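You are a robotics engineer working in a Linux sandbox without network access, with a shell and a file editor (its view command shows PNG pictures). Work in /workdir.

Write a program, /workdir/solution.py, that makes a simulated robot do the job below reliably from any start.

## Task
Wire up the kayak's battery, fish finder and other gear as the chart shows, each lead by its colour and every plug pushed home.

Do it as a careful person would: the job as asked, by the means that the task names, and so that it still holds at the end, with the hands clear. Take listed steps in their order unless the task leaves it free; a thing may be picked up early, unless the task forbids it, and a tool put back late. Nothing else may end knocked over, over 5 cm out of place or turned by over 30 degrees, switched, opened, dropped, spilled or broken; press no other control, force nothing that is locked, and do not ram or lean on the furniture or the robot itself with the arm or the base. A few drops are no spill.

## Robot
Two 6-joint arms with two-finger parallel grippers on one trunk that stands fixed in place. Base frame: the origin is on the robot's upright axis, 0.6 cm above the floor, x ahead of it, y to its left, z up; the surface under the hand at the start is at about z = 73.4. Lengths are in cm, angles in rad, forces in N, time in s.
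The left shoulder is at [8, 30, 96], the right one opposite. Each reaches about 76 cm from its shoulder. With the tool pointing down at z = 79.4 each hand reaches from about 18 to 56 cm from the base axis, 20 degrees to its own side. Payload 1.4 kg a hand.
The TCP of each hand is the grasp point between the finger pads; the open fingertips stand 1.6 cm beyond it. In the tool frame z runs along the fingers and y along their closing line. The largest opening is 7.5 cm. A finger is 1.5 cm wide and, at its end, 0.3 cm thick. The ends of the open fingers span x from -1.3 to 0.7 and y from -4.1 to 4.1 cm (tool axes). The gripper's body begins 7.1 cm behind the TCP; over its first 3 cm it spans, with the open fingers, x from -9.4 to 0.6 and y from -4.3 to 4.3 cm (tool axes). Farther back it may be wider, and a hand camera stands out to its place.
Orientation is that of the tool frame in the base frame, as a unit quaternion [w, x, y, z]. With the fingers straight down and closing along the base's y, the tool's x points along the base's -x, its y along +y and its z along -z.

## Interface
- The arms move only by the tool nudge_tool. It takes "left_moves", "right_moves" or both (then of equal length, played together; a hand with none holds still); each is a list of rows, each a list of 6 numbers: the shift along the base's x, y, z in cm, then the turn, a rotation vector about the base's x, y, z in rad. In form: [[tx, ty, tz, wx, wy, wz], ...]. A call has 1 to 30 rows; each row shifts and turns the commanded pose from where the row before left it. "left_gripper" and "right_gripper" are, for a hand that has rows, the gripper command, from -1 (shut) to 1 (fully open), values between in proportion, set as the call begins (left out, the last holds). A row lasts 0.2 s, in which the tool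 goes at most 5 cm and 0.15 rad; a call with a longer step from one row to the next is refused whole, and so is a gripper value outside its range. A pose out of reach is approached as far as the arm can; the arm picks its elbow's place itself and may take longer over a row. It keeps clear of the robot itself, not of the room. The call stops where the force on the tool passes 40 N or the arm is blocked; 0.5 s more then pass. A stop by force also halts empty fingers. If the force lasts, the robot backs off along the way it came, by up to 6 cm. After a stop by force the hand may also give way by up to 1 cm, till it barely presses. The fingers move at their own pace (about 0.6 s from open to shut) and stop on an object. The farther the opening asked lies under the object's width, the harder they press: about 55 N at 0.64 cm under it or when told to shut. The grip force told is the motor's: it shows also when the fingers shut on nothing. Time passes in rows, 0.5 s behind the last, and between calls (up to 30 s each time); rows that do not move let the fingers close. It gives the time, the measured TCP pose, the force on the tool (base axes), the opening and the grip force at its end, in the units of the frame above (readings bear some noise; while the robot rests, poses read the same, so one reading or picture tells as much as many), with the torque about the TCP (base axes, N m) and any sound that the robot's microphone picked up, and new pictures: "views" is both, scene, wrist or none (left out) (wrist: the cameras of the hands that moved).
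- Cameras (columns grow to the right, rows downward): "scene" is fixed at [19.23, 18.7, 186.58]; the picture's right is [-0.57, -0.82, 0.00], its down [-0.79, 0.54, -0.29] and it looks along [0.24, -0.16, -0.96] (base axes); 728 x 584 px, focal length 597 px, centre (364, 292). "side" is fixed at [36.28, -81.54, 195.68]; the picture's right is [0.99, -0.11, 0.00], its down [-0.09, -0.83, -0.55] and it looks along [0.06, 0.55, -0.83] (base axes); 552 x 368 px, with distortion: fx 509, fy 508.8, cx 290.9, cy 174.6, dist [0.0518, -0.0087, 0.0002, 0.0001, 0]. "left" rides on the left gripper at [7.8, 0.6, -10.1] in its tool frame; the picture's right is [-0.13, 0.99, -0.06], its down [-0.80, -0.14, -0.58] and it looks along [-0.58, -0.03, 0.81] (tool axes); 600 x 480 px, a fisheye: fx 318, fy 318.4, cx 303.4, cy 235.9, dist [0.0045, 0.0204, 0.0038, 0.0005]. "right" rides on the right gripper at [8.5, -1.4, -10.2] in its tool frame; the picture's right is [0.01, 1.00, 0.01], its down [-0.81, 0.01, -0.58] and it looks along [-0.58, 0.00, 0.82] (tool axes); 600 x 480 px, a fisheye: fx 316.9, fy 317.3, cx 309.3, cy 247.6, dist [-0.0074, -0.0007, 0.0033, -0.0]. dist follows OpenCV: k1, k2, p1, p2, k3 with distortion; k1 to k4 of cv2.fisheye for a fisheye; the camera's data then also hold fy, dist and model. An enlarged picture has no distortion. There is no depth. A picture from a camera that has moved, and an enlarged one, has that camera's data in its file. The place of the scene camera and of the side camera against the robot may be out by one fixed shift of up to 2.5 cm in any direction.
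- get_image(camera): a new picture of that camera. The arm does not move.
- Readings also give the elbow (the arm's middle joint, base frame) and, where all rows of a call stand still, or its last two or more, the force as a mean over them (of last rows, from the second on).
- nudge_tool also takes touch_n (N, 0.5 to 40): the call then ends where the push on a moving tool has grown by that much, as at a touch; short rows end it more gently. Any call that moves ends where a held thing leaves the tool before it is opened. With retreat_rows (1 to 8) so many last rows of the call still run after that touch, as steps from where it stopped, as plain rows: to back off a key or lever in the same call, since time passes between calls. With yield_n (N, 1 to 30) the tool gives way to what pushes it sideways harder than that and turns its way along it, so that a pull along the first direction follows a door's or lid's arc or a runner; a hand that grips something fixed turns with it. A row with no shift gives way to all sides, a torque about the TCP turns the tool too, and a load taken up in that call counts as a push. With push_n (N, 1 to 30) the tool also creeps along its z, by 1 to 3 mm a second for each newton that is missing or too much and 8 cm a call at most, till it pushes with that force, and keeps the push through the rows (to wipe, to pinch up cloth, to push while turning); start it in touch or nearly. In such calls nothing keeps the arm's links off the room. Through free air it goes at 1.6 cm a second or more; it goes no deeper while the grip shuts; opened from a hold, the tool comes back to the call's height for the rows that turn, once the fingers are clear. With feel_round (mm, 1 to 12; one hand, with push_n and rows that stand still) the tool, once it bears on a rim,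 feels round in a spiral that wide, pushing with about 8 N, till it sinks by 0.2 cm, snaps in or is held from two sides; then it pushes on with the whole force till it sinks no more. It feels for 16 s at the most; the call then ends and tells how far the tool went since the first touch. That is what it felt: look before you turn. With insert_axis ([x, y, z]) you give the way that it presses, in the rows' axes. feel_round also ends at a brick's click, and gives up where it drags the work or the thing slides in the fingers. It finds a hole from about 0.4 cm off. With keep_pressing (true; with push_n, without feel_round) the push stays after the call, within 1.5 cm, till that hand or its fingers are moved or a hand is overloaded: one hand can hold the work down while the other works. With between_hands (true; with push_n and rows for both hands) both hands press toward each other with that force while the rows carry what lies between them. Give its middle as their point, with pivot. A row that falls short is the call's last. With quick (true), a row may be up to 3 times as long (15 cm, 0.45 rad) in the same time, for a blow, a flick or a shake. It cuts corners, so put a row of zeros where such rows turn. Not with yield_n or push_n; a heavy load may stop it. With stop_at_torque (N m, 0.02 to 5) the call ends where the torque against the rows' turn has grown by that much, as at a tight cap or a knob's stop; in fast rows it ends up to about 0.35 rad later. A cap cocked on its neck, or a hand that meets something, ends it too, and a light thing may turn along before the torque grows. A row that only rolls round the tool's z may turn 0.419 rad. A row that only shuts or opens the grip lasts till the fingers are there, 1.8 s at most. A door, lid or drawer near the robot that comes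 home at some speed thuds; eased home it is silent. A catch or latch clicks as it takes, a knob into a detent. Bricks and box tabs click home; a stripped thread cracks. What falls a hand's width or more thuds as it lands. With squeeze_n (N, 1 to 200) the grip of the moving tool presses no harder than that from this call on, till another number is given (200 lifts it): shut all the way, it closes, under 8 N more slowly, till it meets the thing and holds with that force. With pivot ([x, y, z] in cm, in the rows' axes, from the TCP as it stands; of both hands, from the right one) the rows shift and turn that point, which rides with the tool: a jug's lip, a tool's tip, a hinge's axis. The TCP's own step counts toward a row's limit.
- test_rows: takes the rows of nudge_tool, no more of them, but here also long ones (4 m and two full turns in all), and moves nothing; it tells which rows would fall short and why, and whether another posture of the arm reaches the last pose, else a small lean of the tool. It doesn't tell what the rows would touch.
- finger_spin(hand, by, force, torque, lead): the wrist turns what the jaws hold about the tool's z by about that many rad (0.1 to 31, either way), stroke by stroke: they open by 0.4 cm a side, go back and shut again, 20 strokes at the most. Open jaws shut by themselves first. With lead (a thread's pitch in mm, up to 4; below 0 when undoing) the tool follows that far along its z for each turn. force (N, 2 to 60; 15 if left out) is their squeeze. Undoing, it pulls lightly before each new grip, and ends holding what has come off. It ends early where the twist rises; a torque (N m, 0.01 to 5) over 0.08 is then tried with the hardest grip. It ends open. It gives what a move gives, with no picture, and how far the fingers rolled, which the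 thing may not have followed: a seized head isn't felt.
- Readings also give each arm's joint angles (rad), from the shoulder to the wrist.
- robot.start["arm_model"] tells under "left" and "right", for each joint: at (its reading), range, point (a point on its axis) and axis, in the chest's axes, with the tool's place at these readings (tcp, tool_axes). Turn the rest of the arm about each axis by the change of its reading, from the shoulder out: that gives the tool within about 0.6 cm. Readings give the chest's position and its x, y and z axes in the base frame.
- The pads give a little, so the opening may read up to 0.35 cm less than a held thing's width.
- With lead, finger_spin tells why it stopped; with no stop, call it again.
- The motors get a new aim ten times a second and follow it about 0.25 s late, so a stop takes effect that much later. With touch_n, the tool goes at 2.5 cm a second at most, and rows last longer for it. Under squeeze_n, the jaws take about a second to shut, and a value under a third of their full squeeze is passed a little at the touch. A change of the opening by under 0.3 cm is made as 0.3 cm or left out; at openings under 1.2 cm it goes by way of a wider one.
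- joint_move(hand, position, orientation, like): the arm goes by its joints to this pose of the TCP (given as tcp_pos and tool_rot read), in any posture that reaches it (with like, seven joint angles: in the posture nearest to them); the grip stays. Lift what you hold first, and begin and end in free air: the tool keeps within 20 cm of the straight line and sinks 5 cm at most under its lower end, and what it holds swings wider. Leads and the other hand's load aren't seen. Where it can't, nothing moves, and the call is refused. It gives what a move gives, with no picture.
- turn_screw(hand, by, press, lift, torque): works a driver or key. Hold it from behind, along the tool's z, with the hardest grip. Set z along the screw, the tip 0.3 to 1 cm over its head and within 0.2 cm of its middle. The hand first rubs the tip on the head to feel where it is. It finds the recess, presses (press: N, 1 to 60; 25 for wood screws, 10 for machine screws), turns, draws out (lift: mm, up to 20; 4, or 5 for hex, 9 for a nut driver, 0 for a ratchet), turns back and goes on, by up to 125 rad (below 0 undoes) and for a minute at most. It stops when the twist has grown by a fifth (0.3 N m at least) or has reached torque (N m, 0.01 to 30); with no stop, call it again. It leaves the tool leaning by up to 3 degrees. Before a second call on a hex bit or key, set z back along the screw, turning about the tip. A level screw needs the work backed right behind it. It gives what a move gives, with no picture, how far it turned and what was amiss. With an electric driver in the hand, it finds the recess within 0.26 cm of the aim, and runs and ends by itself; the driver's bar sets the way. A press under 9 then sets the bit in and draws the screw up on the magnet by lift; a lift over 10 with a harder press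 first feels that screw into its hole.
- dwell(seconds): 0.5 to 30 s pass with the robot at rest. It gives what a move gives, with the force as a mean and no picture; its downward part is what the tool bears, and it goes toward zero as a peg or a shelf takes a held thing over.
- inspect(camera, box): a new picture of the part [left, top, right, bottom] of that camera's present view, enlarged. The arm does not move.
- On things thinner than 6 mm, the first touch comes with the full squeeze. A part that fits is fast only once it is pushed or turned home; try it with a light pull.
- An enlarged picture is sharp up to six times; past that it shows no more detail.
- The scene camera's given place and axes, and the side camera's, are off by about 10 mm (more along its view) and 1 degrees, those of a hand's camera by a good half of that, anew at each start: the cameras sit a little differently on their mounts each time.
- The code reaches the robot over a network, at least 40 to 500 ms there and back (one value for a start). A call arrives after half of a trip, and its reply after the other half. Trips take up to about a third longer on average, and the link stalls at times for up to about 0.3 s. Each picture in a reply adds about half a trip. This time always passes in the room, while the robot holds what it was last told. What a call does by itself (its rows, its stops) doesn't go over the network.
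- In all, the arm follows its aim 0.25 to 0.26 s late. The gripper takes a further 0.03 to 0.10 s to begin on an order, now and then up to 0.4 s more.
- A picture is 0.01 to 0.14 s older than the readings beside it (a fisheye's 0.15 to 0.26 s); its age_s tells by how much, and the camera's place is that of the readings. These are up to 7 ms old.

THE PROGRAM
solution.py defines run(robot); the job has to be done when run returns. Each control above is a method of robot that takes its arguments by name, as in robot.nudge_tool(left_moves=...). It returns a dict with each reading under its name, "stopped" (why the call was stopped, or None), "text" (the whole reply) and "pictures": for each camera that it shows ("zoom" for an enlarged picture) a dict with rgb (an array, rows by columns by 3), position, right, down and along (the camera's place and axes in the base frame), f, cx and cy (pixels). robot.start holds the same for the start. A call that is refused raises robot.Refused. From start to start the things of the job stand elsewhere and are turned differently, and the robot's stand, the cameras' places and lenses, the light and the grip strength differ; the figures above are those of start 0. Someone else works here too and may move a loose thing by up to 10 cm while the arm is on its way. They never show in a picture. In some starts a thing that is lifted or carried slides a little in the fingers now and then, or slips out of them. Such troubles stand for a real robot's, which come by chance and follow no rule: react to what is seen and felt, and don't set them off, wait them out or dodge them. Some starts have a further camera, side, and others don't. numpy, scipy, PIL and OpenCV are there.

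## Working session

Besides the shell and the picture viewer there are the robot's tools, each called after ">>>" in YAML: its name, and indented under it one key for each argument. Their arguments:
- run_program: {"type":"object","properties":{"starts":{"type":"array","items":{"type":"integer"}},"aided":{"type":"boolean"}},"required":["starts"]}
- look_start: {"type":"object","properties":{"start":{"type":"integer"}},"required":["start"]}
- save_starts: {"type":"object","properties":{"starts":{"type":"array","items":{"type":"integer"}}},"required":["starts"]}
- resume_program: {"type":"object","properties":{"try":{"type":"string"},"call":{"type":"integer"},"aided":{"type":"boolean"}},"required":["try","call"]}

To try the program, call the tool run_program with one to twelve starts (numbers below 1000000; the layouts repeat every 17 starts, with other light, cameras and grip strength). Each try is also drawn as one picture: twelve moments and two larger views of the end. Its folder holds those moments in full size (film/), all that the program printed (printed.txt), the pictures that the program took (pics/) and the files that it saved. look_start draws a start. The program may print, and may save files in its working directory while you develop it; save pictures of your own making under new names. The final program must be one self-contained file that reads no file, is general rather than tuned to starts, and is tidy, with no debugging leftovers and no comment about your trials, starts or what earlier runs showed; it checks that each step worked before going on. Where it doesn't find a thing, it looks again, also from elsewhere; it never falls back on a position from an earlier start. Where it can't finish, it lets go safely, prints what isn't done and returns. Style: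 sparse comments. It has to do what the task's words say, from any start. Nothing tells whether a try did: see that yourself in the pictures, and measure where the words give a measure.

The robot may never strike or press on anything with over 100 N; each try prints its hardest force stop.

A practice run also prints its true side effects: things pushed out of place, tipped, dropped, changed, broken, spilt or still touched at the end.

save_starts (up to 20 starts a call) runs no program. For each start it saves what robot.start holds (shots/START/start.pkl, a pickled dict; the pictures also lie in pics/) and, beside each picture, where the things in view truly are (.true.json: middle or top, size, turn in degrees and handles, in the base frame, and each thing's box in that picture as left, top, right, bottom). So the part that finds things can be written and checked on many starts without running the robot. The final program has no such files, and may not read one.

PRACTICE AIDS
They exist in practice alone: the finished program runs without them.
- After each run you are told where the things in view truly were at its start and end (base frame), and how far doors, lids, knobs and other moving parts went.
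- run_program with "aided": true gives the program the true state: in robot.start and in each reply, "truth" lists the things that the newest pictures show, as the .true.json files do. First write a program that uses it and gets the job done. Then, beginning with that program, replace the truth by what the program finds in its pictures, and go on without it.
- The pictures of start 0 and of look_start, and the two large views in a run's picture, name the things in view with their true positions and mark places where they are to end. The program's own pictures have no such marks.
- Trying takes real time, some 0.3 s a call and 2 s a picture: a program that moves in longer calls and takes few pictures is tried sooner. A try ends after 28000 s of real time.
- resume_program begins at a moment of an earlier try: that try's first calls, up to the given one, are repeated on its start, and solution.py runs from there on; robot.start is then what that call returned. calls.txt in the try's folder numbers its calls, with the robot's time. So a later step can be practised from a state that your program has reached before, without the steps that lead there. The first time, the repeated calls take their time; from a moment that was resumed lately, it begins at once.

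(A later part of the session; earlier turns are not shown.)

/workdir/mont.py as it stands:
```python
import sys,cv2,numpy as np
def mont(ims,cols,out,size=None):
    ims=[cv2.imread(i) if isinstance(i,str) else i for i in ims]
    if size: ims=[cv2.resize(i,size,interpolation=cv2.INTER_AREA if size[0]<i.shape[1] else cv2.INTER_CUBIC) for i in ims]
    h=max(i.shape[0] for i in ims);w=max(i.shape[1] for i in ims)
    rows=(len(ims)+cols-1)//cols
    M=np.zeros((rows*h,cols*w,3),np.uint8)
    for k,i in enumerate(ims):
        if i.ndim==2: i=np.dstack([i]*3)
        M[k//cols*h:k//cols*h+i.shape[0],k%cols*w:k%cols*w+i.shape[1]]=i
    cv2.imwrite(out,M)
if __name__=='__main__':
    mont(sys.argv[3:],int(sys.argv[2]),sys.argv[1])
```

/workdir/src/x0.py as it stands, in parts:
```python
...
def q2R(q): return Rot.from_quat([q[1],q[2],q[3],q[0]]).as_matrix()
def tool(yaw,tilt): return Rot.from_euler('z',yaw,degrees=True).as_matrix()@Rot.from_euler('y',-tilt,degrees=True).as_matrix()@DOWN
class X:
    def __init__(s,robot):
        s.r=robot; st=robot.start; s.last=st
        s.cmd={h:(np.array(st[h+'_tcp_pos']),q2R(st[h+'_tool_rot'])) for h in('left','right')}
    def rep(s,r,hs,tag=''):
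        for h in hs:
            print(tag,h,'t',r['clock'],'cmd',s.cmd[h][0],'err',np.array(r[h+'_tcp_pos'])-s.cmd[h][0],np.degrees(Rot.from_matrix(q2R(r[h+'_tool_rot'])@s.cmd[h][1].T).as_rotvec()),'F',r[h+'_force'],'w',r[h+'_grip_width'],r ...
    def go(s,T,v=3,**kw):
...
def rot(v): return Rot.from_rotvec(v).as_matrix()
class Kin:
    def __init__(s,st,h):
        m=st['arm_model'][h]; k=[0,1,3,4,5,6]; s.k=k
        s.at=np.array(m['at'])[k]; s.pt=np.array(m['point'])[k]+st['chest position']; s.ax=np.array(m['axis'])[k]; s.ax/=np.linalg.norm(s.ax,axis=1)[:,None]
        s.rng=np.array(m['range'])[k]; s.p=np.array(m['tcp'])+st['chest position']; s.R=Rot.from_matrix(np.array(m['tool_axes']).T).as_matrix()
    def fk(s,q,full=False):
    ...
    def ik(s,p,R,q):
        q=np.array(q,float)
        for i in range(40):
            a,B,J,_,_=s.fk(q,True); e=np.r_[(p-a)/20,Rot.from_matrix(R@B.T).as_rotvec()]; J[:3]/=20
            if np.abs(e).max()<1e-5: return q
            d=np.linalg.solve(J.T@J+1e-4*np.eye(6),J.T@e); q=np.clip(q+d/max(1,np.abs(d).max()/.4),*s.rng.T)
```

>>> run_program:
  starts: [0,3,12]
  aided: true

```text
start 0: the program ran to its end; ended at 153 s after 172 calls; force stops 0; side effects: none; picture: runs/005_start0/film.png
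truly, at the start (base frame, cm): white lead middle [32.9, -9.7, 73.6]; white plug middle [31.4, 19.4, 74.1], turned -4.0 degrees; white plug middle [40.8, -38.2, 74.1], turned -11.0 degrees; blue lead middle [44.2, -19.4, 73.7]; blue plug middle [44.4, 1.1, 74.1], turned 11.0 degrees; blue plug middle [42.5, -39.6, 74.1], turned -156.0 degrees; yellow lead middle [43.6, 24.0, 73.9]; yellow plug middle [48.4, 39.8, 74.1], turned -112.0 degrees; yellow plug middle [40.0, 7.9, 74.1], turned -18.0 degrees; green lead middle [46.0, -29.3, 73.9]; green plug middle [46.6, -14.4, 74.1], turned -102.0 degrees; green plug middle [48.2, -44.0, 74.1], turned -109.0 degrees; red lead middle [44.3, 31.5, 73.7]; red plug middle [42.8, 47.8, 74.1], turned -84.0 degrees; red plug middle [47.8, 15.4, 74.1], turned 6.0 degrees; kayak battery middle [58.0, 7.6, 82.0], turned -85.0 degrees
truly, at the end (base frame, cm): white lead middle [32.9, -9.7, 73.6]; white plug middle [31.4, 19.4, 74.1], turned -4.0 degrees; white plug middle [40.8, -38.2, 74.1], turned -11.0 degrees; blue lead middle [44.2, -19.4, 73.7]; blue plug middle [44.4, 1.1, 74.1], turned 11.0 degrees; blue plug middle [42.5, -39.6, 74.1], turned -156.0 degrees; yellow lead middle [43.6, 24.0, 73.9]; yellow plug middle [48.4, 39.8, 74.1], turned -112.0 degrees; yellow plug middle [40.0, 7.9, 74.1], turned -18.0 degrees; green lead middle [46.0, -29.3, 73.9]; green plug middle [46.6, -14.4, 74.1], turned -102.0 degrees; green plug middle [48.2, -44.0, 74.1], turned -109.0 degrees; red lead middle [44.3, 31.5, 73.7]; red plug middle [42.8, 47.8, 74.1], turned -84.0 degrees; red plug middle [47.8, 15.4, 74.1], turned 6.0 degrees; winch drum middle [50.3, 76.8, 78.0], turned -40.0 degrees

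start 3: the program ran to its end; ended at 164 s after 172 calls; force stops 0; side effects: none; picture: runs/005_start3/film.png
truly, at the start (base frame, cm): white lead middle [38.4, -14.8, 74.5]; white plug middle [41.6, 15.0, 74.9], turned 18.0 degrees; white plug middle [35.5, -44.4, 74.9], turned -176.0 degrees; blue lead middle [40.6, -31.2, 74.5]; blue plug middle [40.5, -10.7, 74.9], turned -7.0 degrees; blue plug middle [41.7, -51.7, 74.9], turned 170.0 degrees; yellow lead middle [35.2, 14.2, 74.5]; yellow plug middle [39.1, 29.9, 74.9], turned -126.0 degrees; yellow plug middle [34.5, -2.1, 74.9], turned -83.0 degrees; green lead middle [48.8, -31.5, 74.5]; green plug middle [43.7, -16.6, 74.9], turned -123.0 degrees; green plug middle [49.9, -47.1, 74.9], turned 74.0 degrees; red lead middle [44.7, 26.5, 74.5]; red plug middle [52.0, 39.7, 74.9], turned -56.0 degrees; red plug middle [47.1, 11.4, 74.9], turned -129.0 degrees; kayak battery middle [60.6, -8.2, 82.8], turned -88.0 degrees
truly, at the end (base frame, cm): white lead middle [38.4, -14.8, 74.5]; white plug middle [41.6, 15.0, 74.9], turned 18.0 degrees; white plug middle [35.5, -44.4, 74.9], turned -176.0 degrees; blue lead middle [40.6, -31.2, 74.5]; blue plug middle [40.5, -10.7, 74.9], turned -7.0 degrees; blue plug middle [41.7, -51.7, 74.9], turned 170.0 degrees; yellow lead middle [35.2, 14.2, 74.5]; yellow plug middle [39.1, 29.9, 74.9], turned -126.0 degrees; yellow plug middle [34.5, -2.1, 74.9], turned -83.0 degrees; green lead middle [48.8, -31.5, 74.5]; green plug middle [43.7, -16.6, 74.9], turned -123.0 degrees; green plug middle [49.9, -47.1, 74.9], turned 74.0 degrees; red lead middle [44.7, 26.5, 74.5]; red plug middle [52.0, 39.7, 74.9], turned -56.0 degrees;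 red plug middle [47.1, 11.4, 74.9], turned -129.0 degrees; winch drum middle [52.1, 66.3, 78.9], turned -47.0 degrees

start 12: the program ran to its end; ended at 130 s after 172 calls; force stops 0; side effects: none; picture: runs/005_start12/film.png
truly, at the start (base frame, cm): white lead middle [44.4, 9.9, 73.8]; white plug middle [50.5, 39.3, 74.2], turned 157.0 degrees; white plug middle [36.8, -19.2, 74.2], turned -108.0 degrees; blue lead middle [38.5, -13.4, 73.8]; blue plug middle [39.3, 6.1, 74.2], turned -27.0 degrees; blue plug middle [40.9, -32.5, 74.2], turned -32.0 degrees; yellow lead middle [45.1, 31.9, 73.8]; yellow plug middle [40.1, 47.5, 74.2], turned -6.0 degrees; yellow plug middle [44.2, 16.0, 74.2], turned 171.0 degrees; green lead middle [44.5, -22.8, 73.8]; green plug middle [43.5, -7.1, 74.2], turned -52.0 degrees; green plug middle [49.7, -38.0, 74.2], turned -156.0 degrees; red lead middle [53.2, 30.8, 73.8]; red plug middle [54.8, 47.1, 74.2], turned -28.0 degrees; red plug middle [52.3, 14.3, 74.2], turned -176.0 degrees; kayak battery middle [64.5, 8.1, 82.4], turned -80.0 degrees
truly, at the end (base frame, cm): white lead middle [44.4, 9.9, 73.8]; white plug middle [50.5, 39.3, 74.2], turned 157.0 degrees; white plug middle [36.8, -19.2, 74.2], turned -108.0 degrees; blue lead middle [38.5, -13.4, 73.8]; blue plug middle [39.3, 6.1, 74.2], turned -27.0 degrees; blue plug middle [40.9, -32.5, 74.2], turned -32.0 degrees; yellow lead middle [45.1, 31.9, 73.8]; yellow plug middle [40.1, 47.5, 74.2], turned -6.0 degrees; yellow plug middle [44.2, 16.0, 74.2], turned 171.0 degrees; green lead middle [44.5, -22.8, 73.8]; green plug middle [43.5, -7.1, 74.2], turned -52.0 degrees; green plug middle [49.7, -38.0, 74.2], turned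 -156.0 degrees; red lead middle [53.2, 30.8, 73.8]; red plug middle [54.8, 47.1, 74.2], turned -28.0 degrees; red plug middle [52.3, 14.3, 74.2], turned -176.0 degrees
```

```bash
cd /workdir; P=runs/005_start0; grep -v ' cmd ' $P/printed.txt | cut -c1-200 | head -30; python3 -c "
import pickle
L=pickle.load(open('$P/L.pkl','rb'));print(len(L),L[1]['keys'],L[1]['again']['text'])"
```

```text
left [30 28 92] every row is in reach
left [36 28 82] every row is in reach
left [38 40 80] every row is in reach
left [38 40 80] every row is in reach
left [38 40 90] every row is in reach
left [38 42 82] every row is in reach
left [36 42 82] every row is in reach
left [34 20 82] left hand would fall short: row 1 (row 1: joint 6 at its end (1 is at the shoulder); short by 2.4 cm and 0.035 rad; no clear posture reaches the last pose from here; it does with the t
left [36 20 82] every row is in reach
left [36 20 86] every row is in reach
left [36  5 86] every row is in reach
left [36  5 80] every row is in reach
left [36  5 80] every row is in reach
left [ 36 -10  82] every row is in reach
left [ 36 -10  82] every row is in reach
left [36 -5 82] every row is in reach
left [30 10 82] every row is in reach
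left [36 25 82] every row is in reach
left [36 25 98] every row is in reach
left [ 45  15 100] every row is in reach
left [ 36  15 100] every row is in reach
left [36 15 90] every row is in reach
left [36 15 82] every row is in reach
left [36 15 90] every row is in reach
left [36 20 90] every row is in reach
left [36 15 90] every row is in reach
left [36 10 90] every row is in reach
left [36 15 90] every row is in reach
left [30 28 92] every row is in reach
right [ 30 -28  92] every row is in reach
57 ['stopped', 'text', 'taken', 'truth', 'pictures'] taken
```

```bash
cd /workdir; cat > src/sfm.py <<'E'
import sys
exec(open('src/x0.py').read())
import scipy.sparse as sp, scipy.sparse.linalg as spl
def rays(c,uv):
    uv=np.asarray(uv,float).reshape(-1,2)
    a=(uv-[c['cx'],c['cy']])/[c['f'],c.get('fy',c['f'])]
    if c.get('model')=='fisheye':
        r=np.linalg.norm(a,axis=1)+1e-12;t=r.copy();k=c['dist']
        for _ in range(12): t=r/(1+k[0]*t**2+k[1]*t**4+k[2]*t**6+k[3]*t**8)
        return np.c_[a/r[:,None]*np.sin(t)[:,None],np.cos(t)]
    d=np.c_[a,np.ones(len(a))]; return d/np.linalg.norm(d,axis=1)[:,None]
def camR(c): return Rot.from_matrix(np.c_[c['right'],c['down'],c['along']]).as_matrix()
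def skew(v):
    S=np.zeros(v.shape[:-1]+(3,3));S[...,0,1]=-v[...,2];S[...,0,2]=v[...,1];S[...,1,2]=-v[...,0];return S-np.swapaxes(S,-1,-2)
if __name__=='__main__':
  P=sys.argv[1];L=pickle.load(open(P+'/L.pkl','rb'));st=L[0]
  V=[]
  for r in L[1:]:
    h=list(r['pictures'])[0];c=r['pictures'][h]
    V.append(dict(h=h,c=c,p=c['position'].copy(),R=camR(c),q=np.array(r[h+'_joint angles'])[[0,1,3,4,5,6]],tp=np.array(r[h+'_tcp_pos']),tR=q2R(r[h+'_tool_rot'])))
  sift=cv2.SIFT_create(1500,contrastThreshold=0.02)
  for h in('left','right'):
    G=np.array([cv2.cvtColor(v['c']['rgb'],cv2.COLOR_RGB2GRAY) for v in V if v['h']==h])
    m=(np.percentile(G,85,axis=0)>95).astype(np.uint8); m=cv2.erode(m,np.ones((11,11))); m[400:]=0
    for v in V:
        if v['h']==h:
            k,d=sift.detectAndCompute(cv2.cvtColor(v['c']['rgb'],cv2.COLOR_RGB2GRAY),m); v['uv']=np.array([a.pt for a in k])+0.25; v['d']=np.sqrt(d/d.sum(1,keepdims=True)); v['r']=rays(v['c'],v['uv'])
  off=np.cumsum([0]+[len(v['r']) for v in V]); E=[]
  for i,a in enumerate(V):
    for j,b in enumerate(V[:i]):
        S=a['d']@b['d'].T; n=S.argmax(1); best=S.max(1); ok=S.argmax(0)[n]==np.arange(len(n)); S[np.arange(len(n)),n]=0
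        ok&=(1-best)<0.5*(1-S.max(1)); I=np.where(ok)[0];J=n[I]
        if len(I)<15: continue
        ra,rb=a['r'][I],b['r'][J]
        _,inl=cv2.findEssentialMat(ra[:,:2]/ra[:,2:],rb[:,:2]/rb[:,2:],np.eye(3),cv2.RANSAC,0.999,0.004)
        inl=inl.ravel()>0
        if inl.sum()>=15: E.append(np.c_[I[inl]+off[i],J[inl]+off[j]])
  E=np.concatenate(E)
  from scipy.sparse.csgraph import connected_components
  n,lab=connected_components(sp.coo_matrix((np.ones(len(E)),E.T),shape=(off[-1],)*2),directed=False)
  vi=np.repeat(np.arange(len(V)),np.diff(off)); rr=np.concatenate([v['r'] for v in V])
  cnt=np.bincount(lab); uq=np.bincount(np.unique(np.c_[lab,vi],axis=0)[:,0]); good=(cnt>=4)&(cnt<=uq*1.15)
  k=good[lab]; vi=vi[k];rr=rr[k];ti=np.unique(lab[k],return_inverse=True)[1];N=ti.max()+1
  p=np.array([v['p'] for v in V]);R=np.array([v['R'] for v in V]);p0=p.copy();R0=R.copy()
  O=np.array([25.,0,92]);X=np.zeros((N,4))
  for t in range(N):
    k=ti==t;d=np.einsum('nij,nj->ni',R[vi[k]],rr[k]);c=p[vi[k]]
    cand=c[0]+d[0]*np.geomspace(10,500,40)[:,None]; u=cand[:,None]-c;u/=np.linalg.norm(u,axis=2,keepdims=True)
    X[t,:3]=cand[np.linalg.norm(u-d,axis=2).sum(1).argmin()]
  X=X[:,:3];M=len(V)
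  for it in range(60):
    u=X[ti]-p[vi];D=np.linalg.norm(u,axis=1);u/=D[:,None];d=np.einsum('nij,nj->ni',R[vi],rr);e=u-d;en=np.linalg.norm(e,axis=1)
    sc=max(0.002,0.05*0.8**it);w=1/np.sqrt(1+(en/sc)**2)/0.002
    JX=(np.eye(3)-u[:,:,None]*u[:,None])/D[:,None,None]
    B=np.concatenate([-JX,skew(d),JX],2)*w[:,None,None]
    cols=np.concatenate([vi[:,None]*6+np.arange(6),6*M+ti[:,None]*3+np.arange(3)],1)
    Jm=sp.csr_matrix((B.ravel(),(np.repeat(np.arange(3*len(vi)),9),np.repeat(cols[:,None],3,1).ravel())),shape=(3*len(vi),6*M+3*N))
    pw=np.r_[np.tile([1/.5**2]*3+[1/.05**2]*3,M),np.repeat(10/np.linalg.norm(X-O,axis=1)**2,3)]
    pe=np.r_[np.c_[p-p0,Rot.from_matrix(R@R0.transpose(0,2,1)).as_rotvec()].ravel(),np.zeros(3*N)]
    H=(Jm.T@Jm+sp.diags(pw)).tocsr();g=Jm.T@(e*w[:,None]).ravel()+pw*pe
    C=H[6*M:,6*M:].tobsr((3,3));C.data=np.linalg.inv(C.data);W=H[:6*M,6*M:]
    dc=np.linalg.solve((H[:6*M,:6*M]-W@C@W.T).toarray(),-(g[:6*M]-W@(C@g[6*M:])));dx=(C@(-g[6*M:]-W.T@dc)).reshape(-1,3)
    dx/=np.maximum(1,np.linalg.norm(dx,axis=1)/(0.3*np.linalg.norm(X-O,axis=1)))[:,None]
    dc=dc.reshape(-1,6);p+=dc[:,:3];R=Rot.from_rotvec(dc[:,3:]).as_matrix()@R;X+=dx
  print(N,len(vi),'med px',np.median(en)*317,np.bincount(vi[en<.004]))
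  for v,a,b in zip(V,p,R):
    v['P']=a;v['RR']=b
    for k in('d','uv','r'): del v[k]
  pickle.dump((st,V,X),open(P+'/sfm.pkl','wb'))
  for v in V[:int(sys.argv[2])]:
    dR=v['RR']@v['R'].T
    print(v['h'][0],v['q'],'tcp',v['P']+dR@(v['tp']-v['p'])-v['tp'],np.degrees(Rot.from_matrix(dR).as_rotvec()))
E
time python3 src/sfm.py runs/005_start0 60;python3 src/sfm.py runs/005_start3 0;python3 src/sfm.py runs/005_start12 0
```

```text
1341 9672 med px 0.27126294117031435 [134  58  16   4  75  21   1  62  59  55  87  58 118  65  17   2  28  74 123 196 318 136 299 263 325 288 330 145 224 171 126  49 108  67  42  70  77  74 131  74 130  89  29   8  36 111 144 292 432
 248 395 329 429 368 440 236]
l [ 0.11 -0.58  2.58  0.46  1.64  0.08] tcp [-0.54 -0.44 -1.2 ] [ 3.99  3.62 -1.51]
l [ 0.1  -0.04  2.77 -0.39  1.64  0.07] tcp [-0.29 -0.54 -1.01] [ 4.13  3.61 -1.36]
l [-0.41  0.19  2.65 -0.45  1.29 -0.3 ] tcp [-0.33 -1.51 -0.97] [ 1.28  3.71 -1.45]
l [-0.51  0.26  2.48 -0.14  0.97 -0.77] tcp [-0.42 -0.46 -0.69] [ 0.88  3.39 -2.61]
l [-0.26 -0.16  2.49  0.04  1.69  0.12] tcp [-0.76 -1.35 -1.2 ] [ 1.83  4.68 -1.39]
l [-0.16  0.24  2.34  0.14  2.19  0.92] tcp [-0.46 -0.49 -0.17] [ 1.75  5.64 -1.82]
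l [-0.14  0.38  2.1   0.69  2.3   1.61] tcp [ 0.42 -0.02 -0.24] [-1.04  0.27 -1.8 ]
l [0.53 0.17 2.42 0.14 2.21 0.94] tcp [-0.18  0.47 -0.37] [ 6.08  3.44 -1.62]
l [0.31 0.26 2.   0.7  1.63 0.31] tcp [-0.57  0.02 -0.03] [ 4.05  3.03 -2.89]
l [0.67 0.52 1.62 0.85 1.67 0.66] tcp [ 0.01  1.01 -0.28] [ 5.47  1.82 -2.71]
l [ 0.85  0.41  2.25 -0.1   2.12  0.7 ] tcp [ 0.58  1.32 -0.87] [ 7.52  1.15 -1.4 ]
l [0.91 0.53 2.   0.39 2.32 1.25] tcp [ 0.55  1.29 -0.3 ] [ 7.64  1.46 -1.83]
l [1.07 0.73 1.56 0.4  2.25 0.93] tcp [ 0.87  1.7  -0.99] [ 8.28 -0.03 -1.49]
l [ 0.98  0.61  1.88 -0.1   1.77  0.2 ] tcp [ 0.85  1.42 -1.77] [ 7.64 -0.46 -1.55]
l [ 0.75  0.55  1.92  0.08  1.11 -0.59] tcp [ 0.69  0.7  -1.49] [ 5.86 -0.23 -1.72]
l [ 0.48  0.17  2.43  0.15  0.94 -0.96] tcp [-0.38  0.18 -1.05] [ 4.78  0.78 -1.85]
l [-0.08  0.19  2.38  0.33  0.88 -1.22] tcp [-0.56 -0.47 -0.35] [ 2.36  2.55 -2.66]
l [ 0.04 -0.32  2.23  0.57  1.25 -0.38] tcp [-0.5  -0.55 -1.27] [ 3.63  2.94 -1.34]
l [0.39 0.33 1.37 1.03 1.72 0.35] tcp [-0.77  0.1  -0.6 ] [ 5.    3.08 -2.15]
l [ 0.66 -0.31  2.24  0.38  2.09  0.42] tcp [-0.08  0.48 -1.43] [ 6.99  2.21 -0.73]
l [ 0.62 -0.12  2.39  0.17  2.    0.45] tcp [-0.09  0.4  -1.07] [ 6.67  2.26 -1.55]
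l [ 0.61  0.13  2.56 -0.24  2.    0.46] tcp [ 0.06  0.56 -0.93] [ 6.65  2.29 -1.53]
l [ 0.61 -0.1   2.42  0.15  2.    0.45] tcp [-0.11  0.53 -1.08] [ 6.61  2.37 -1.49]
l [ 0.45 -0.21  2.49  0.13  1.89  0.32] tcp [-0.31  0.11 -1.16] [ 5.81  2.94 -1.56]
l [ 0.61 -0.12  2.41  0.15  1.98  0.45] tcp [-0.05  0.57 -1.08] [ 6.59  2.27 -1.3 ]
l [0.74 0.01 2.27 0.21 2.07 0.57] tcp [ 0.13  0.87 -1.05] [ 7.15  1.65 -1.36]
l [ 0.62 -0.1   2.39  0.18  2.    0.47] tcp [-0.13  0.43 -1.1 ] [ 6.67  2.3  -1.61]
l [ 0.13 -0.59  2.58  0.44  1.65  0.1 ] tcp [-0.51 -0.52 -1.22] [ 4.14  3.54 -1.65]
r [ 0.1  -0.58  2.57  0.46  1.63  0.08] tcp [ 0.07 -0.28  0.22] [-0.04 -0.9   0.12]
r [ 0.09 -0.06  2.76 -0.35  1.63  0.06] tcp [ 0.18 -0.02  0.62] [-0.12 -0.95  0.31]
r [-0.41  0.19  2.64 -0.43  1.29 -0.29] tcp [0.16 0.09 0.53] [-0.26 -0.61  0.22]
r [-0.51  0.25  2.48 -0.13  0.97 -0.77] tcp [0.23 0.17 0.74] [-0.88 -0.53  0.28]
r [-0.26 -0.16  2.48  0.06  1.69  0.12] tcp [-0.03 -0.25  0.28] [ 0.25 -0.65  0.18]
r [-0.16  0.24  2.33  0.15  2.19  0.92] tcp [-0.11 -0.25  0.33] [ 0.77 -0.96  0.26]
r [-0.14  0.38  2.09  0.69  2.29  1.61] tcp [-0.41 -0.03 -0.05] [ 0.85 -1.54  0.39]
r [0.53 0.17 2.43 0.13 2.2  0.92] tcp [ 0.09 -0.49  0.49] [ 0.47 -0.8   0.14]
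r [0.31 0.26 2.   0.7  1.63 0.31] tcp [ 0.19 -0.12  0.16] [-0.11 -1.06  0.61]
r [0.67 0.51 1.64 0.85 1.67 0.66] tcp [ 0.17 -0.42  0.11] [ 0.12 -0.94  0.44]
r [ 0.85  0.4   2.25 -0.08  2.12  0.7 ] tcp [ 0.17 -0.4   0.74] [ 0.23 -0.88  0.19]
r [0.91 0.52 2.   0.38 2.32 1.25] tcp [ 0.03 -0.59  0.56] [ 0.45 -0.74  0.3 ]
r [1.08 0.73 1.58 0.39 2.25 0.93] tcp [ 0.04 -0.7   0.5 ] [ 0.05 -0.76  0.18]
r [ 0.98  0.61  1.88 -0.09  1.77  0.21] tcp [-0.22 -0.34  0.5 ] [-0.52 -1.03  0.4 ]
r [ 0.75  0.55  1.92  0.08  1.12 -0.58] tcp [-0.21  0.04  0.43] [-0.82 -2.34  0.11]
r [ 0.47  0.18  2.42  0.15  0.94 -0.97] tcp [-0.04  0.2   0.33] [-0.76 -2.2   0.34]
r [-0.08  0.2   2.37  0.34  0.88 -1.22] tcp [0.21 0.2  0.27] [-0.77 -1.7   0.72]
r [ 0.04 -0.32  2.22  0.58  1.26 -0.37] tcp [-0.2  -0.07  0.28] [-0.64 -0.95  0.13]
r [0.39 0.33 1.37 1.02 1.72 0.35] tcp [-0.21 -0.35  0.22] [ 0.01 -0.8   0.32]
r [ 0.66 -0.31  2.23  0.39  2.09  0.42] tcp [-0.24 -0.3   0.51] [-0.19 -0.48  0.12]
r [ 0.61 -0.12  2.4   0.17  2.    0.45] tcp [-0.17 -0.21  0.47] [ 0.02 -0.86  0.48]
r [ 0.61  0.12  2.56 -0.23  2.    0.46] tcp [ 0.01 -0.22  0.62] [ 0.03 -0.85  0.46]
r [ 0.61 -0.11  2.42  0.15  2.    0.46] tcp [-0.08 -0.28  0.43] [ 0.   -0.82  0.33]
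r [ 0.45 -0.21  2.5   0.13  1.89  0.33] tcp [-0.13 -0.13  0.47] [-0.   -0.83  0.42]
r [ 0.61 -0.13  2.41  0.16  1.98  0.46] tcp [-0.08 -0.38  0.48] [ 0.06 -0.8   0.2 ]
r [0.75 0.01 2.28 0.21 2.07 0.58] tcp [-0.08 -0.43  0.47] [ 0.09 -0.82  0.24]
r [ 0.62 -0.1   2.39  0.18  2.    0.47] tcp [-0.13 -0.24  0.46] [ 0.05 -0.83  0.46]
r [ 0.13 -0.58  2.58  0.43  1.65  0.1 ] tcp [ 0.05 -0.17  0.25] [-0.12 -0.95  0.32]
1501 10361 med px 0.2769423919404817 [173  85  14  38 106  31  27  62  82  46  78  80 115  78  55  33  47 121 108 269 360 134 385 267 389 306 378 179 214 107  71  25 151  93  24 121 105  71 124  63 142  54  24   6  34 128 131 277 413
 159 391 330 440 316 407 241]
1602 11861 med px 0.26799217917987617 [240 106  80  22 164  89  76 158  74  70 146 115 170 107  52  39  46 109 149 257 432 228 444 330 469 369 434 270 207 159 109  52 119  34  63  84 152 110 171  56 148  99  50  34  61 100 134 269 400
 264 403 318 421 324 424 221]
real	0m17.758s
user	0m31.250s
sys	0m0.347s
```

```bash
cd /workdir; cat > src/fit.py <<'E'
import sys
exec(open('src/x0.py').read())
from scipy.optimize import least_squares
def grav(K,q):
    p,R,J,P,A=K.fk(q,True)
    cs=[(1,(P[1]+P[2])/2,1.47),(2,(P[2]+P[3])/2,.98),(3,P[4],.47),(4,P[5],.4),(5,P[5]+R[:,2]*4,.6)]
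    return np.array([sum(A[j]@np.cross((c-P[j])/100,[0,0,-9.81*m]) for i,c,m in cs if i>=j) for j in range(6)])
def fk2(K,q,tilt):
    R=np.eye(3);t=np.zeros(3)
    for i in range(6):
        r=cv2.Rodrigues(tilt[i])[0]@cv2.Rodrigues(K.ax[i]*(q[i]-K.at[i]))[0]; t=t+R@(K.pt[i]-r@K.pt[i]); R=R@r
    return R@K.p+t,R@K.R
for s in (0,3,12):
  st,V,X=pickle.load(open(f'runs/005_start{s}/sfm.pkl','rb'))
  K={h:Kin(st,h) for h in('left','right')}
  V=[v for i,v in enumerate(V) if i not in(2,3,5,6,14,15,42,43)]
  for v in V: v['g']=grav(K[v['h']],v['q']); v['fk']=K[v['h']].fk(v['q'])
  print('fk vs read',np.abs([v['fk'][0]-v['tp'] for v in V]).max(0), V[0]['g'],V[8]['g'])
  for name,sg,sk,sb,stl in(('off',0,0,0,0),('off+grav',1,0,0,0),('off+grav+back',1,0,1,0),('+gain',1,1,1,0),('+tilt',1,1,1,1)):
    sig=np.r_[[.04]*6,np.array([.003,.003,.003,.02,.02,.02])*sg,[.02*sk]*6,[.01*sb]*6,[.4]*3,[.008]*3,[.005*stl]*18]
    def res(z):
        o=[];G=rot(z[-3:]*.05)
        for v in V:
            a=z[:48]*sig if v['h']=='left' else z[48:96]*sig
            k=K[v['h']]
            p,R=fk2(k,v['q']+a[:6]+a[6:12]*v['g']+a[12:18]*(v['q']-k.at)+a[18:24]*np.tanh(v['g']/.1),a[30:].reshape(6,3))
            p0,R0=v['fk'];dR=R@R0.T
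            P=p+dR@(v['p']-p0)+R@a[24:27];RR=dR@v['R']@rot(a[27:30])
            o.append(np.r_[(P-(G@(v['P']-[30,0,90])*(1+z[-7]*.03)+[30,0,90]+z[-6:-3]))/.1,np.degrees(cv2.Rodrigues(RR@(G@v['RR']).T)[0].ravel())/.2])
        return np.r_[np.ravel(o),z]
    r=least_squares(res,np.zeros(103),max_nfev=8);e=r.fun[:-103].reshape(-1,6)
    print(s,name,'rms',np.sqrt((e**2).mean(0))*[.1,.1,.1,.2,.2,.2])
    if name in('off','off+grav+back','+gain'):
      for a in (r.x[:48]*sig,r.x[48:96]*sig): print('     off',np.degrees(a[:6]),'g',np.degrees(a[7:12]) if sg else '','k',a[12:18]*100 if sk else '','b',np.degrees(a[18:24]) if sb else '','cam',a[24:27],np.degrees(a[27:30]))
E
python3 src/fit.py
```

```text
fk vs read [0.07 0.05 0.08] [ 0.    1.43  5.94  1.18 -0.03 -0.  ] [ 0.   10.64  5.1   0.82 -0.33 -0.  ]
0 off rms [0.08 0.07 0.11 0.12 0.14 0.16]
     off [-1.86  0.91  0.15  4.42  1.71 -2.97] g  k  b  cam [ 0.4  -0.16 -0.11] [-0.05 -0.34 -0.03]
     off [ 2.19  0.55 -0.15 -0.56  0.34 -0.36] g  k  b  cam [-0.56 -0.1  -0.35] [ 0.98 -0.1  -0.02]
0 off+grav rms [0.08 0.07 0.1  0.09 0.1  0.17]
0 off+grav+back rms [0.08 0.07 0.1  0.09 0.1  0.16]
     off [-1.81  0.34 -0.14  4.21  1.82 -2.89] g [ 0.05  0.07  0.18 -0.33 -0.  ] k  b [-0.    0.02 -0.01  0.26  0.3  -0.  ] cam [ 0.39 -0.18 -0.04] [-0.25 -0.26  0.01]
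     off [ 2.25  0.11 -0.15 -0.43  0.37 -0.33] g [ 0.04  0.02  0.21 -0.71 -0.  ] k  b [-0.    0.01 -0.01 -0.22  0.26 -0.  ] cam [-0.54 -0.09 -0.28] [ 0.88 -0.14 -0.05]
0 +gain rms [0.08 0.08 0.1  0.09 0.1  0.12]
     off [-1.77  0.48 -0.69  4.65  1.84 -2.91] g [0.06 0.14 0.01 0.25 0.  ] k [-0.09  0.38  0.51  0.03  0.04  0.57] b [ 0.    0.03 -0.04  0.29  0.37 -0.  ] cam [ 0.35 -0.17  0.05] [-0.56 -0.21  0.02]
     off [ 2.27  0.21 -0.18 -0.27  0.4  -0.36] g [ 0.03  0.01  0.3  -0.19  0.  ] k [-0.13  0.02  0.02  0.16  0.01  0.37] b [ 0.    0.01 -0.01 -0.18  0.31  0.  ] cam [-0.57 -0.09 -0.22] [ 0.61 -0.12 -0.03]
0 +tilt rms [0.07 0.07 0.09 0.08 0.09 0.11]
fk vs read [0.07 0.08 0.08] [ 0.    1.43  5.96  1.19 -0.03 -0.  ] [ 0.   10.61  5.09  0.81 -0.33 -0.  ]
3 off rms [0.06 0.06 0.05 0.07 0.08 0.13]
     off [ 0.46  0.7   0.17 -1.11 -0.22 -1.73] g  k  b  cam [-0.42  0.42  0.08] [0.99 0.08 0.01]
     off [-0.32  0.73  0.28  0.06  1.01  2.49] g  k  b  cam [ 0.3   0.29 -0.34] [-0.27  0.24  0.18]
3 off+grav rms [0.05 0.06 0.04 0.05 0.05 0.14]
3 off+grav+back rms [0.05 0.06 0.04 0.06 0.05 0.13]
     off [ 0.48  0.3   0.04 -1.   -0.12 -1.65] g [ 0.03  0.03  0.2  -0.12  0.  ] k  b [ 0.    0.02  0.   -0.06  0.27 -0.  ] cam [-0.41  0.4   0.17] [0.76 0.15 0.06]
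     off [-0.27  0.36  0.21  0.01  1.03  2.52] g [ 0.03  0.02  0.24 -0.19 -0.  ] k  b [-0.    0.02  0.01 -0.06  0.13 -0.  ] cam [ 0.32  0.29 -0.26] [-0.39  0.21  0.14]
3 +gain rms [0.05 0.06 0.04 0.06 0.05 0.11]
     off [ 0.51  0.03 -0.23 -0.66 -0.1  -1.67] g [0.07 0.06 0.01 0.15 0.  ] k [-0.09 -0.46  0.11 -0.29 -0.17  0.39] b [ 0.    0.   -0.01 -0.04  0.29 -0.  ] cam [-0.45  0.4   0.23] [0.54 0.17 0.07]
     off [-0.25  0.39  0.16  0.12  1.04  2.52] g [ 0.03  0.02  0.2   0.19 -0.  ] k [-0.12 -0.08 -0.07 -0.1   0.16  0.17] b [-0.    0.02  0.01 -0.04  0.18  0.  ] cam [ 0.3   0.29 -0.24] [-0.52  0.21  0.14]
3 +tilt rms [0.04 0.05 0.03 0.06 0.05 0.11]
fk vs read [0.05 0.08 0.05] [ 0.    1.44  5.94  1.18 -0.03 -0.  ] [ 0.   10.64  5.1   0.82 -0.33 -0.  ]
12 off rms [0.09 0.12 0.08 0.13 0.12 0.16]
     off [ 0.94  0.74 -0.11  2.5   0.99 -3.13] g  k  b  cam [ 0.78 -0.08 -0.66] [-0.04  0.53  0.65]
     off [-0.52  0.86 -0.16  4.08  1.4  -0.76] g  k  b  cam [-0.24  0.19  0.17] [0.21 0.39 0.15]
12 off+grav rms [0.08 0.11 0.07 0.09 0.1  0.16]
12 off+grav+back rms [0.08 0.11 0.07 0.09 0.09 0.15]
     off [ 1.01 -0.04 -0.27  2.15  1.12 -3.02] g [ 0.08  0.05  0.53 -0.62 -0.  ] k  b [-0.   -0.   -0.02  0.13  0.32  0.  ] cam [ 0.81 -0.11 -0.53] [-0.22  0.61  0.71]
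     off [-0.43  0.54 -0.08  3.39  1.39 -0.7 ] g [ 0.02 -0.01  0.33 -0.75 -0.  ] k  b [ 0.    0.03 -0.    0.54  0.35  0.  ] cam [-0.2   0.18  0.29] [0.01 0.27 0.09]
12 +gain rms [0.08 0.11 0.07 0.08 0.09 0.12]
     off [ 1.07  0.24 -0.53  2.33  1.13 -3.02] g [ 0.05  0.09  0.46 -0.11 -0.  ] k [-0.11  0.43  0.14 -0.01  0.27  0.28] b [ 0.    0.02 -0.03  0.14  0.38  0.  ] cam [ 0.78 -0.11 -0.49] [-0.38  0.63  0.73]
     off [-0.44  0.71 -0.17  3.58  1.42 -0.74] g [ 0.    0.01  0.3  -0.4   0.  ] k [-0.03  0.19 -0.03 -0.05 -0.14  0.39] b [-0.    0.05 -0.01  0.56  0.36  0.  ] cam [-0.24  0.18  0.34] [-0.22  0.26  0.11]
12 +tilt rms [0.08 0.11 0.06 0.06 0.08 0.12]
```

```bash
cd /workdir
cat > /tmp/a.py <<'E'
exec(open('src/x0.py').read())
for s in (0,3,12):
  L=pickle.load(open(f'runs/005_start{s}/L.pkl','rb'));st=L[0]
  for h in('left','right'):
    K=Kin(st,h);A=[];prev=None
    for r in L[1:]:
        if h not in r['pictures']: continue
        q=np.array(r[h+'_joint angles'])[K.k]; q=K.ik(np.array(r[h+'_tcp_pos']),q2R(r[h+'_tool_rot']),q); qc=K.ik(*r['cmd'],q)
        J=K.fk(q,True)[2]; tau=J.T@np.r_[np.array(r[h+'_force'])/100,r[h+'_torque']]
        if prev is not None:
            d=np.r_[r['cmd'][0]-prev[0],Rot.from_matrix(r['cmd'][1]@prev[1].T).as_rotvec()]; v=np.linalg.solve(J,d)
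            A.append((q-qc,tau,v))
        prev=r['cmd']
    e,tau,v=np.array(A).transpose(1,0,2)
    b=[np.degrees(-e[:,i]*np.sign(v[:,i]))[np.abs(v[:,i])>.03] for i in range(6)]
    print(s,h,'b',np.array([np.mean(x) for x in b]),'sd',np.array([np.std(x) for x in b]),'mean',np.degrees(e.mean(0)),'K',(tau*e).sum(0)/(e*e).sum(0))
    if s==0 and h=='left':
        for a in A[:16]: print(np.degrees(a[0]),a[1],a[2])
E
python3 /tmp/a.py
```

```text
0 left b [0.37 0.54 0.67 0.52 0.52 0.4 ] sd [0.16 0.28 0.23 0.28 0.2  0.23] mean [-0.03 -0.11  0.2  -0.3   0.06 -0.11] K [ 17.5   -9.17  42.29 -21.57  -1.32   5.23]
[ 0.19 -0.67 -0.34 -0.15  0.11  0.1 ] [ 0.45 -0.17  0.04  0.04 -0.25  0.1 ] [-0.02  0.76  0.03 -0.87 -0.01 -0.02]
[-0.07 -0.42  0.71 -0.58 -0.07 -0.12] [ 0.02 -0.17  0.24  0.11 -0.04  0.06] [-0.41  0.28 -0.27  0.08 -0.28 -0.31]
[ 0.19 -0.5   0.64 -0.71  0.55  0.72] [-0.02  0.02  0.39  0.22 -0.03  0.08] [-0.08  0.1  -0.22  0.43 -0.26 -0.54]
[-0.42  0.47  0.96 -0.99 -0.66 -0.68] [-0.15  0.22  0.12 -0.03  0.08 -0.03] [ 0.29 -0.18 -0.33  0.61  0.81  0.84]
[-0.09 -0.79  0.89 -1.05 -0.23 -0.52] [ 0.09  0.2   0.69  0.38 -0.08 -0.06] [ 0.02  0.5  -0.35  0.43  0.31  0.92]
[-0.05 -0.66  0.57 -0.37 -0.22 -0.68] [-0.08  0.22  0.75  0.47 -0.01 -0.1 ] [-0.01  0.17 -0.25  0.54 -0.01  0.68]
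[-0.4   0.33 -0.67  0.64  0.69  0.39] [ 0.02  0.08 -0.16 -0.12 -0.04  0.04] [ 0.53  0.03  0.05 -0.54 -0.27 -0.79]
[ 0.26 -0.72  0.7  -0.54  0.46  0.21] [ 0.08  0.37  0.99  0.6  -0.03 -0.04] [-0.14  0.33 -0.6   0.71 -0.42 -0.59]
[-0.35 -0.73  0.48 -0.22 -0.45 -0.46] [ 0.05  0.53  1.32  0.92 -0.03 -0.12] [ 0.3   0.34 -0.53  0.22  0.04  0.29]
[-0.44  0.09 -0.63  0.37 -0.69  0.35] [-0.14 -0.35 -0.35 -0.12  0.09 -0.03] [ 0.21  0.17  0.51 -1.13  0.5  -0.09]
[-0.36 -0.76  0.62 -0.64 -0.81 -0.62] [-0.59  0.    0.38  0.28  0.27 -0.12] [ 0.03  0.17 -0.33  0.57  0.11  0.61]
[-0.32 -0.64  0.52 -0.29  0.56  0.26] [-0.7   0.05  0.98  0.71  0.32 -0.12] [ 0.12  0.26 -0.53  0.03 -0.14 -0.37]
[ 0.17  0.8  -0.41  0.39  0.42  0.05] [-0.24  0.16 -0.56 -0.38  0.04  0.02] [-0.14 -0.06  0.13 -0.2  -0.57 -0.62]
[ 0.22 -0.01  0.75 -0.78  0.42  0.3 ] [ 0.12  0.05 -0.05 -0.04 -0.01  0.02] [-0.2   0.08 -0.24  0.63 -0.53 -0.92]
[ 0.62  0.39 -0.22 -0.62  0.75  0.61] [ 0.13 -0.05 -0.3  -0.17 -0.03 -0.01] [-0.4  -0.34  0.37  0.29 -0.19 -0.56]
[ 0.42 -0.73  0.92 -0.51  0.5   0.16] [ 0.27  0.37  0.86  0.47 -0.05  0.11] [-0.51  0.17 -0.23  0.19 -0.04 -0.2 ]
0 right b [0.26 0.71 0.71 0.62 0.49 0.32] sd [0.22 0.34 0.35 0.54 0.21 0.24] mean [-0.12 -0.22  0.14  0.06 -0.01 -0.06] K [ 22.78   1.1   38.86 -16.44  -4.67   6.26]
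3 left b [0.28 0.61 0.63 0.5  0.54 0.4 ] sd [0.15 0.21 0.24 0.43 0.16 0.23] mean [-0.01 -0.19  0.16  0.09  0.12  0.06] K [ 22.8   -0.39  44.61 -13.22  -5.41   4.62]
3 right b [0.24 0.61 0.71 0.53 0.47 0.45] sd [0.15 0.32 0.32 0.42 0.23 0.24] mean [ 0.01 -0.24  0.21  0.02  0.    0.04] K [ 39.27  -3.81  35.98 -15.48  -8.68   4.17]
12 left b [0.38 0.52 0.61 0.57 0.5  0.49] sd [0.3  0.32 0.24 0.3  0.2  0.27] mean [ 0.11 -0.12  0.21 -0.14  0.02  0.22] K [  8.78  -1.26  50.29 -23.95  -1.49   3.71]
12 right b [0.38 0.6  0.7  0.59 0.43 0.44] sd [0.18 0.3  0.27 0.36 0.23 0.21] mean [-0.1  -0.14  0.27 -0.23  0.06  0.  ] K [ 25.31  -8.74  50.07 -20.13  -6.05   5.51]
```

```bash
cd /workdir; cat src/x0.py - > solution.py <<'E'
def run(robot):
    x=X(robot); h='left';K=Kin(robot.start,h)
    x.go({h:([38,12,82],tool(0,45))})
    rng=np.random.default_rng(1)
    B=np.radians([.35,.65,.7,.6,.5,.45]);LOG=[]
    def now():
        r=x.last; return K.ik(np.array(r[h+'_tcp_pos']),q2R(r[h+'_tool_rot']),np.array(r[h+'_joint angles'])[K.k])
    def send(Q):
        rows=[];q0=now()
        for q in Q:
            p,R=K.fk(q); rows.append(list(np.r_[p-x.cmd[h][0],Rot.from_matrix(R@x.cmd[h][1].T).as_rotvec()])); x.cmd[h]=(p,R)
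        x.last=robot.nudge_tool(left_moves=rows); LOG.append((q0,np.array(Q),now(),x.last['clock']))
    for mode in('int','play','play.6','dith','dith2'):
        for k in range(7):
            q0=now(); p=K.fk(q0)[0]+rng.normal(size=3)*(.15,.5,1.)[k%3]; qt=K.ik(p,tool(0,45),q0); o=[]
            qc=K.ik(*x.cmd[h],q0)
            for i in range(3):
                e=qt-now()
                if mode=='int': qc=qc+e; send([qc]*2)
                if mode=='play': send([qt+B*np.tanh(e/np.radians(.15))]*2+[qt])
                if mode=='play.6': send([qt+.6*B*np.tanh(e/np.radians(.15))]*2)
                if mode=='dith': send([qt+B*np.array([1,1,-1,1,1,1])*a*(-1)**j for j,a in enumerate(np.linspace(2.2,.6,9))]+[qt])
                if mode=='dith2': send([qt+B*np.array([1,1,1,-1,1,1])*a*(-1)**(j//2) for j,a in enumerate(np.linspace(1.6,.5,14))]+[qt])
                o.append(np.array(x.last[h+'_tcp_pos'])-p)
            print(mode,*o,np.degrees(now()-qt))
    pickle.dump(LOG,open('log.pkl','wb'))
    robot.inspect(camera='scene',box=[0,0,20,20])
    print(' '*3000)
E
```

```text
(no output)
```

>>> run_program:
  starts: [0]
  aided: true

```text
start 0: the program ran to its end; ended at 224 s after 107 calls; force stops 0; side effects: none; picture: runs/006_start0/film.png
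truly, at the start (base frame, cm): white lead middle [32.9, -9.7, 73.6]; white plug middle [31.4, 19.4, 74.1], turned -4.0 degrees; white plug middle [40.8, -38.2, 74.1], turned -11.0 degrees; blue lead middle [44.2, -19.4, 73.7]; blue plug middle [44.4, 1.1, 74.1], turned 11.0 degrees; blue plug middle [42.5, -39.6, 74.1], turned -156.0 degrees; yellow lead middle [43.6, 24.0, 73.9]; yellow plug middle [48.4, 39.8, 74.1], turned -112.0 degrees; yellow plug middle [40.0, 7.9, 74.1], turned -18.0 degrees; green lead middle [46.0, -29.3, 73.9]; green plug middle [46.6, -14.4, 74.1], turned -102.0 degrees; green plug middle [48.2, -44.0, 74.1], turned -109.0 degrees; red lead middle [44.3, 31.5, 73.7]; red plug middle [42.8, 47.8, 74.1], turned -84.0 degrees; red plug middle [47.8, 15.4, 74.1], turned 6.0 degrees; kayak battery middle [58.0, 7.6, 82.0], turned -85.0 degrees
truly, at the end (base frame, cm): white lead middle [32.9, -9.7, 73.6]; white plug middle [31.4, 19.4, 74.1], turned -4.0 degrees; white plug middle [40.8, -38.2, 74.1], turned -11.0 degrees; blue lead middle [44.2, -19.4, 73.7]; blue plug middle [44.4, 1.1, 74.1], turned 11.0 degrees; blue plug middle [42.5, -39.6, 74.1], turned -156.0 degrees; yellow lead middle [43.6, 24.0, 73.9]; yellow plug middle [48.4, 39.8, 74.1], turned -112.0 degrees; yellow plug middle [40.0, 7.9, 74.1], turned -18.0 degrees; green lead middle [46.0, -29.3, 73.9]; green plug middle [46.6, -14.4, 74.1], turned -102.0 degrees; green plug middle [48.2, -44.0, 74.1], turned -109.0 degrees; red lead middle [44.3, 31.5, 73.7]; red plug middle [42.8, 47.8, 74.1], turned -84.0 degrees; red plug middle [47.8, 15.4, 74.1], turned 6.0 degrees; kayak battery middle [58.0, 7.6, 82.0], turned -85.0 degrees
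```

```bash
cd /workdir; P=$(ls -d runs/*|tail -1); cut -c1-200 $P/printed.txt | sed 's/  */ /g'
```

```text
 left t 2.1 cmd [38. 12. 82.] err [ 0.35 -0.15 0.66] [-0.34 -0.43 -0.39] F [-0.1, -1.0, 0.7] w 7.5 0.0 q [0.651, 0.225, 0.0, 2.41, -0.178, 2.011, 0.49] None []
int [-0.11 0.01 -0.21] [-0.39 0.24 -0.38] [-0.14 0.13 -0.21] [ 0.01 0.17 0.26 -0.07 0.13 0.18]
int [ 0.36 -0.28 -0.07] [-0.1 0.12 -0.05] [-0.1 0.09 -0.06] [-0. -0.11 0.37 -0.27 0.05 0.1 ]
int [ 0.23 -0.22 0.2 ] [ 0.01 -0.04 0.03] [0.04 0.02 0.01] [-0.09 -0.05 0.21 -0.47 -0.15 -0.36]
int [-0.45 0.28 -0.37] [-0.23 0.18 -0.22] [ 0.02 0.01 -0. ] [-0.02 0.02 0.01 -0.06 0. -0.03]
int [ 0.32 -0.14 0.31] [ 0.25 -0.19 0.23] [ 0.01 -0.02 -0.01] [-0.03 -0.04 0.25 -0.48 -0.08 0.06]
int [-0.43 0.12 0.18] [ 0.2 -0.15 0.12] [ 0.1 -0.03 0.05] [-0.02 0.1 -0.3 0.19 0.06 -0.16]
int [-0. 0.08 -0.06] [ 0.08 -0. 0.01] [0.08 0.01 0.01] [-0.04 0.12 -0.17 0.06 0.08 -0.07]
play [-0.26 0.09 -0.28] [ 0.02 -0.18 -0.04] [-0.13 0.09 -0.15] [0.02 0.13 0.05 0.26 0.05 0.11]
play [-0.14 0.15 -0.22] [-0.02 -0.07 -0.02] [-0. -0.04 -0.01] [ 0.07 0.05 -0. -0.08 0.02 -0.07]
play [-0.16 0.15 -0.16] [-0.05 -0.02 -0.03] [-0.03 -0.1 0.03] [ 0.19 -0.04 0.05 -0.14 0.06 0.01]
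play [-0.08 0.09 0.04] [-0.04 0.03 0.04] [-0.03 0.06 0.04] [ 0.07 -0.09 -0.03 0.27 0.28 0.14]
play [ 0.05 -0.12 0.21] [-0.15 0.04 -0.04] [-0.09 -0.12 0.07] [ 0.25 -0.18 0.02 0.13 0. -0. ]
play [-0.07 -0.01 -0.01] [-0.05 0.01 0. ] [-0.08 -0.03 -0.01] [ 0.21 -0.01 0.01 0.12 0.23 0.16]
play [-0.06 0.08 -0.01] [-0.11 0.06 -0.04] [-0.01 0.01 0.05] [-0. -0.13 0.01 0.09 0.01 -0.02]
play.6 [-0.05 0.04 0.01] [-0.05 0.04 0. ] [-0.03 0.07 0.01] [-0.11 -0.22 0.28 -0.23 -0.18 -0.22]
play.6 [ 0.19 -0.09 0.32] [ 0.06 -0.09 0.12] [ 0.08 -0.05 0.12] [-0.02 -0.12 -0.11 0.01 0.03 0.03]
play.6 [-0.21 0.12 -0.26] [-0.13 0.06 -0.26] [-0.02 -0.1 -0.12] [ 0.24 0.35 -0.07 -0.18 0.21 0.07]
play.6 [-0.19 0.12 -0.25] [-0.23 0.2 -0.26] [-0.23 0.19 -0.26] [ 0.07 0.1 0.53 -0.25 0.12 -0.12]
play.6 [-0.29 0.16 -0.23] [-0.16 0.14 -0.1 ] [-0.09 0.14 -0.06] [-0.08 -0.19 0.45 -0.32 -0.03 -0.09]
play.6 [-0.11 0.01 0.04] [-0.05 0.06 0.02] [ 0.02 -0.05 0.11] [-0.03 -0.27 0.16 -0.24 -0.15 0.05]
play.6 [0. 0.01 0.12] [-0.01 -0.02 0.12] [-0.01 -0.02 0.12] [-0.01 -0.31 0.15 -0.11 -0.11 -0.05]
dith [-0.17 0.16 -0.21] [-0.16 0.03 -0.18] [-0.22 0.13 -0.25] [0.18 0.21 0.22 0.17 0.21 0.02]
dith [-0.07 -0.04 0.09] [-0.11 -0.04 -0.07] [-0.1 0.05 -0.09] [ 0.16 0.1 0.04 0.14 0.25 -0.09]
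dith [-0.17 0.09 -0.12] [-0.08 -0.01 -0.05] [-0.12 0.12 -0.15] [ 0.04 0.09 0.34 -0.3 0.05 -0.32]
dith [-0.12 0.01 -0.18] [-0.12 0.01 -0.14] [-0.12 0.05 -0.17] [ 0.05 0.22 0.01 0.15 -0.07 -0.19]
dith [-0.02 0. 0.1 ] [ 0.03 0. -0.08] [-0.13 0.18 -0.21] [-0.03 0.24 0.11 0.15 0.1 -0.19]
dith [-0.05 0.2 -0.26] [-0.01 0.14 -0.11] [-0.03 0.11 -0.07] [-0.15 0.05 -0.11 0.36 -0.19 -0.37]
dith [0.1 0.12 0.15] [-0.01 0.1 0.04] [0.02 0.03 0.03] [-0.09 -0.09 0.08 -0.13 -0.15 -0.45]
dith2 [-0.01 0.07 -0.01] [-0.02 -0.03 0.02] [-0.08 0.13 0.05] [-0.16 -0.31 0.01 0.57 -0.25 -0.25]
dith2 [ 0. 0.06 -0.02] [ 0.06 -0.03 0.1 ] [-0.07 0.05 0.01] [ 0.2 -0.01 -0.16 0.53 0.41 0.02]
dith2 [ 0.04 -0.02 0.17] [-0.2 0. 0.01] [-0.17 0.03 0.05] [ 0.19 -0.27 -0.16 0.94 0.16 0.02]
dith2 [-0.01 -0.13 0.13] [-0.06 -0.18 0.17] [-0.01 -0.18 0.15] [ 0.46 -0.09 -0.36 0.57 0.56 0.29]
dith2 [-0.18 -0.03 -0.06] [-0.07 -0.14 0.07] [-0. -0.09 0.02] [ 0.25 0.1 -0.26 0.33 0.31 0.05]
dith2 [-0. -0.18 0.06] [ 0.06 -0.26 0.11] [ 0.01 -0.17 0.15] [ 0.45 -0.02 -0.46 0.63 0.6 0.15]
dith2 [-0. -0.19 -0.03] [-0.02 -0.18 -0.05] [ 0.06 -0.29 0.13] [ 0.57 0.28 -0.95 1.08 0.69 0.31]
 
```

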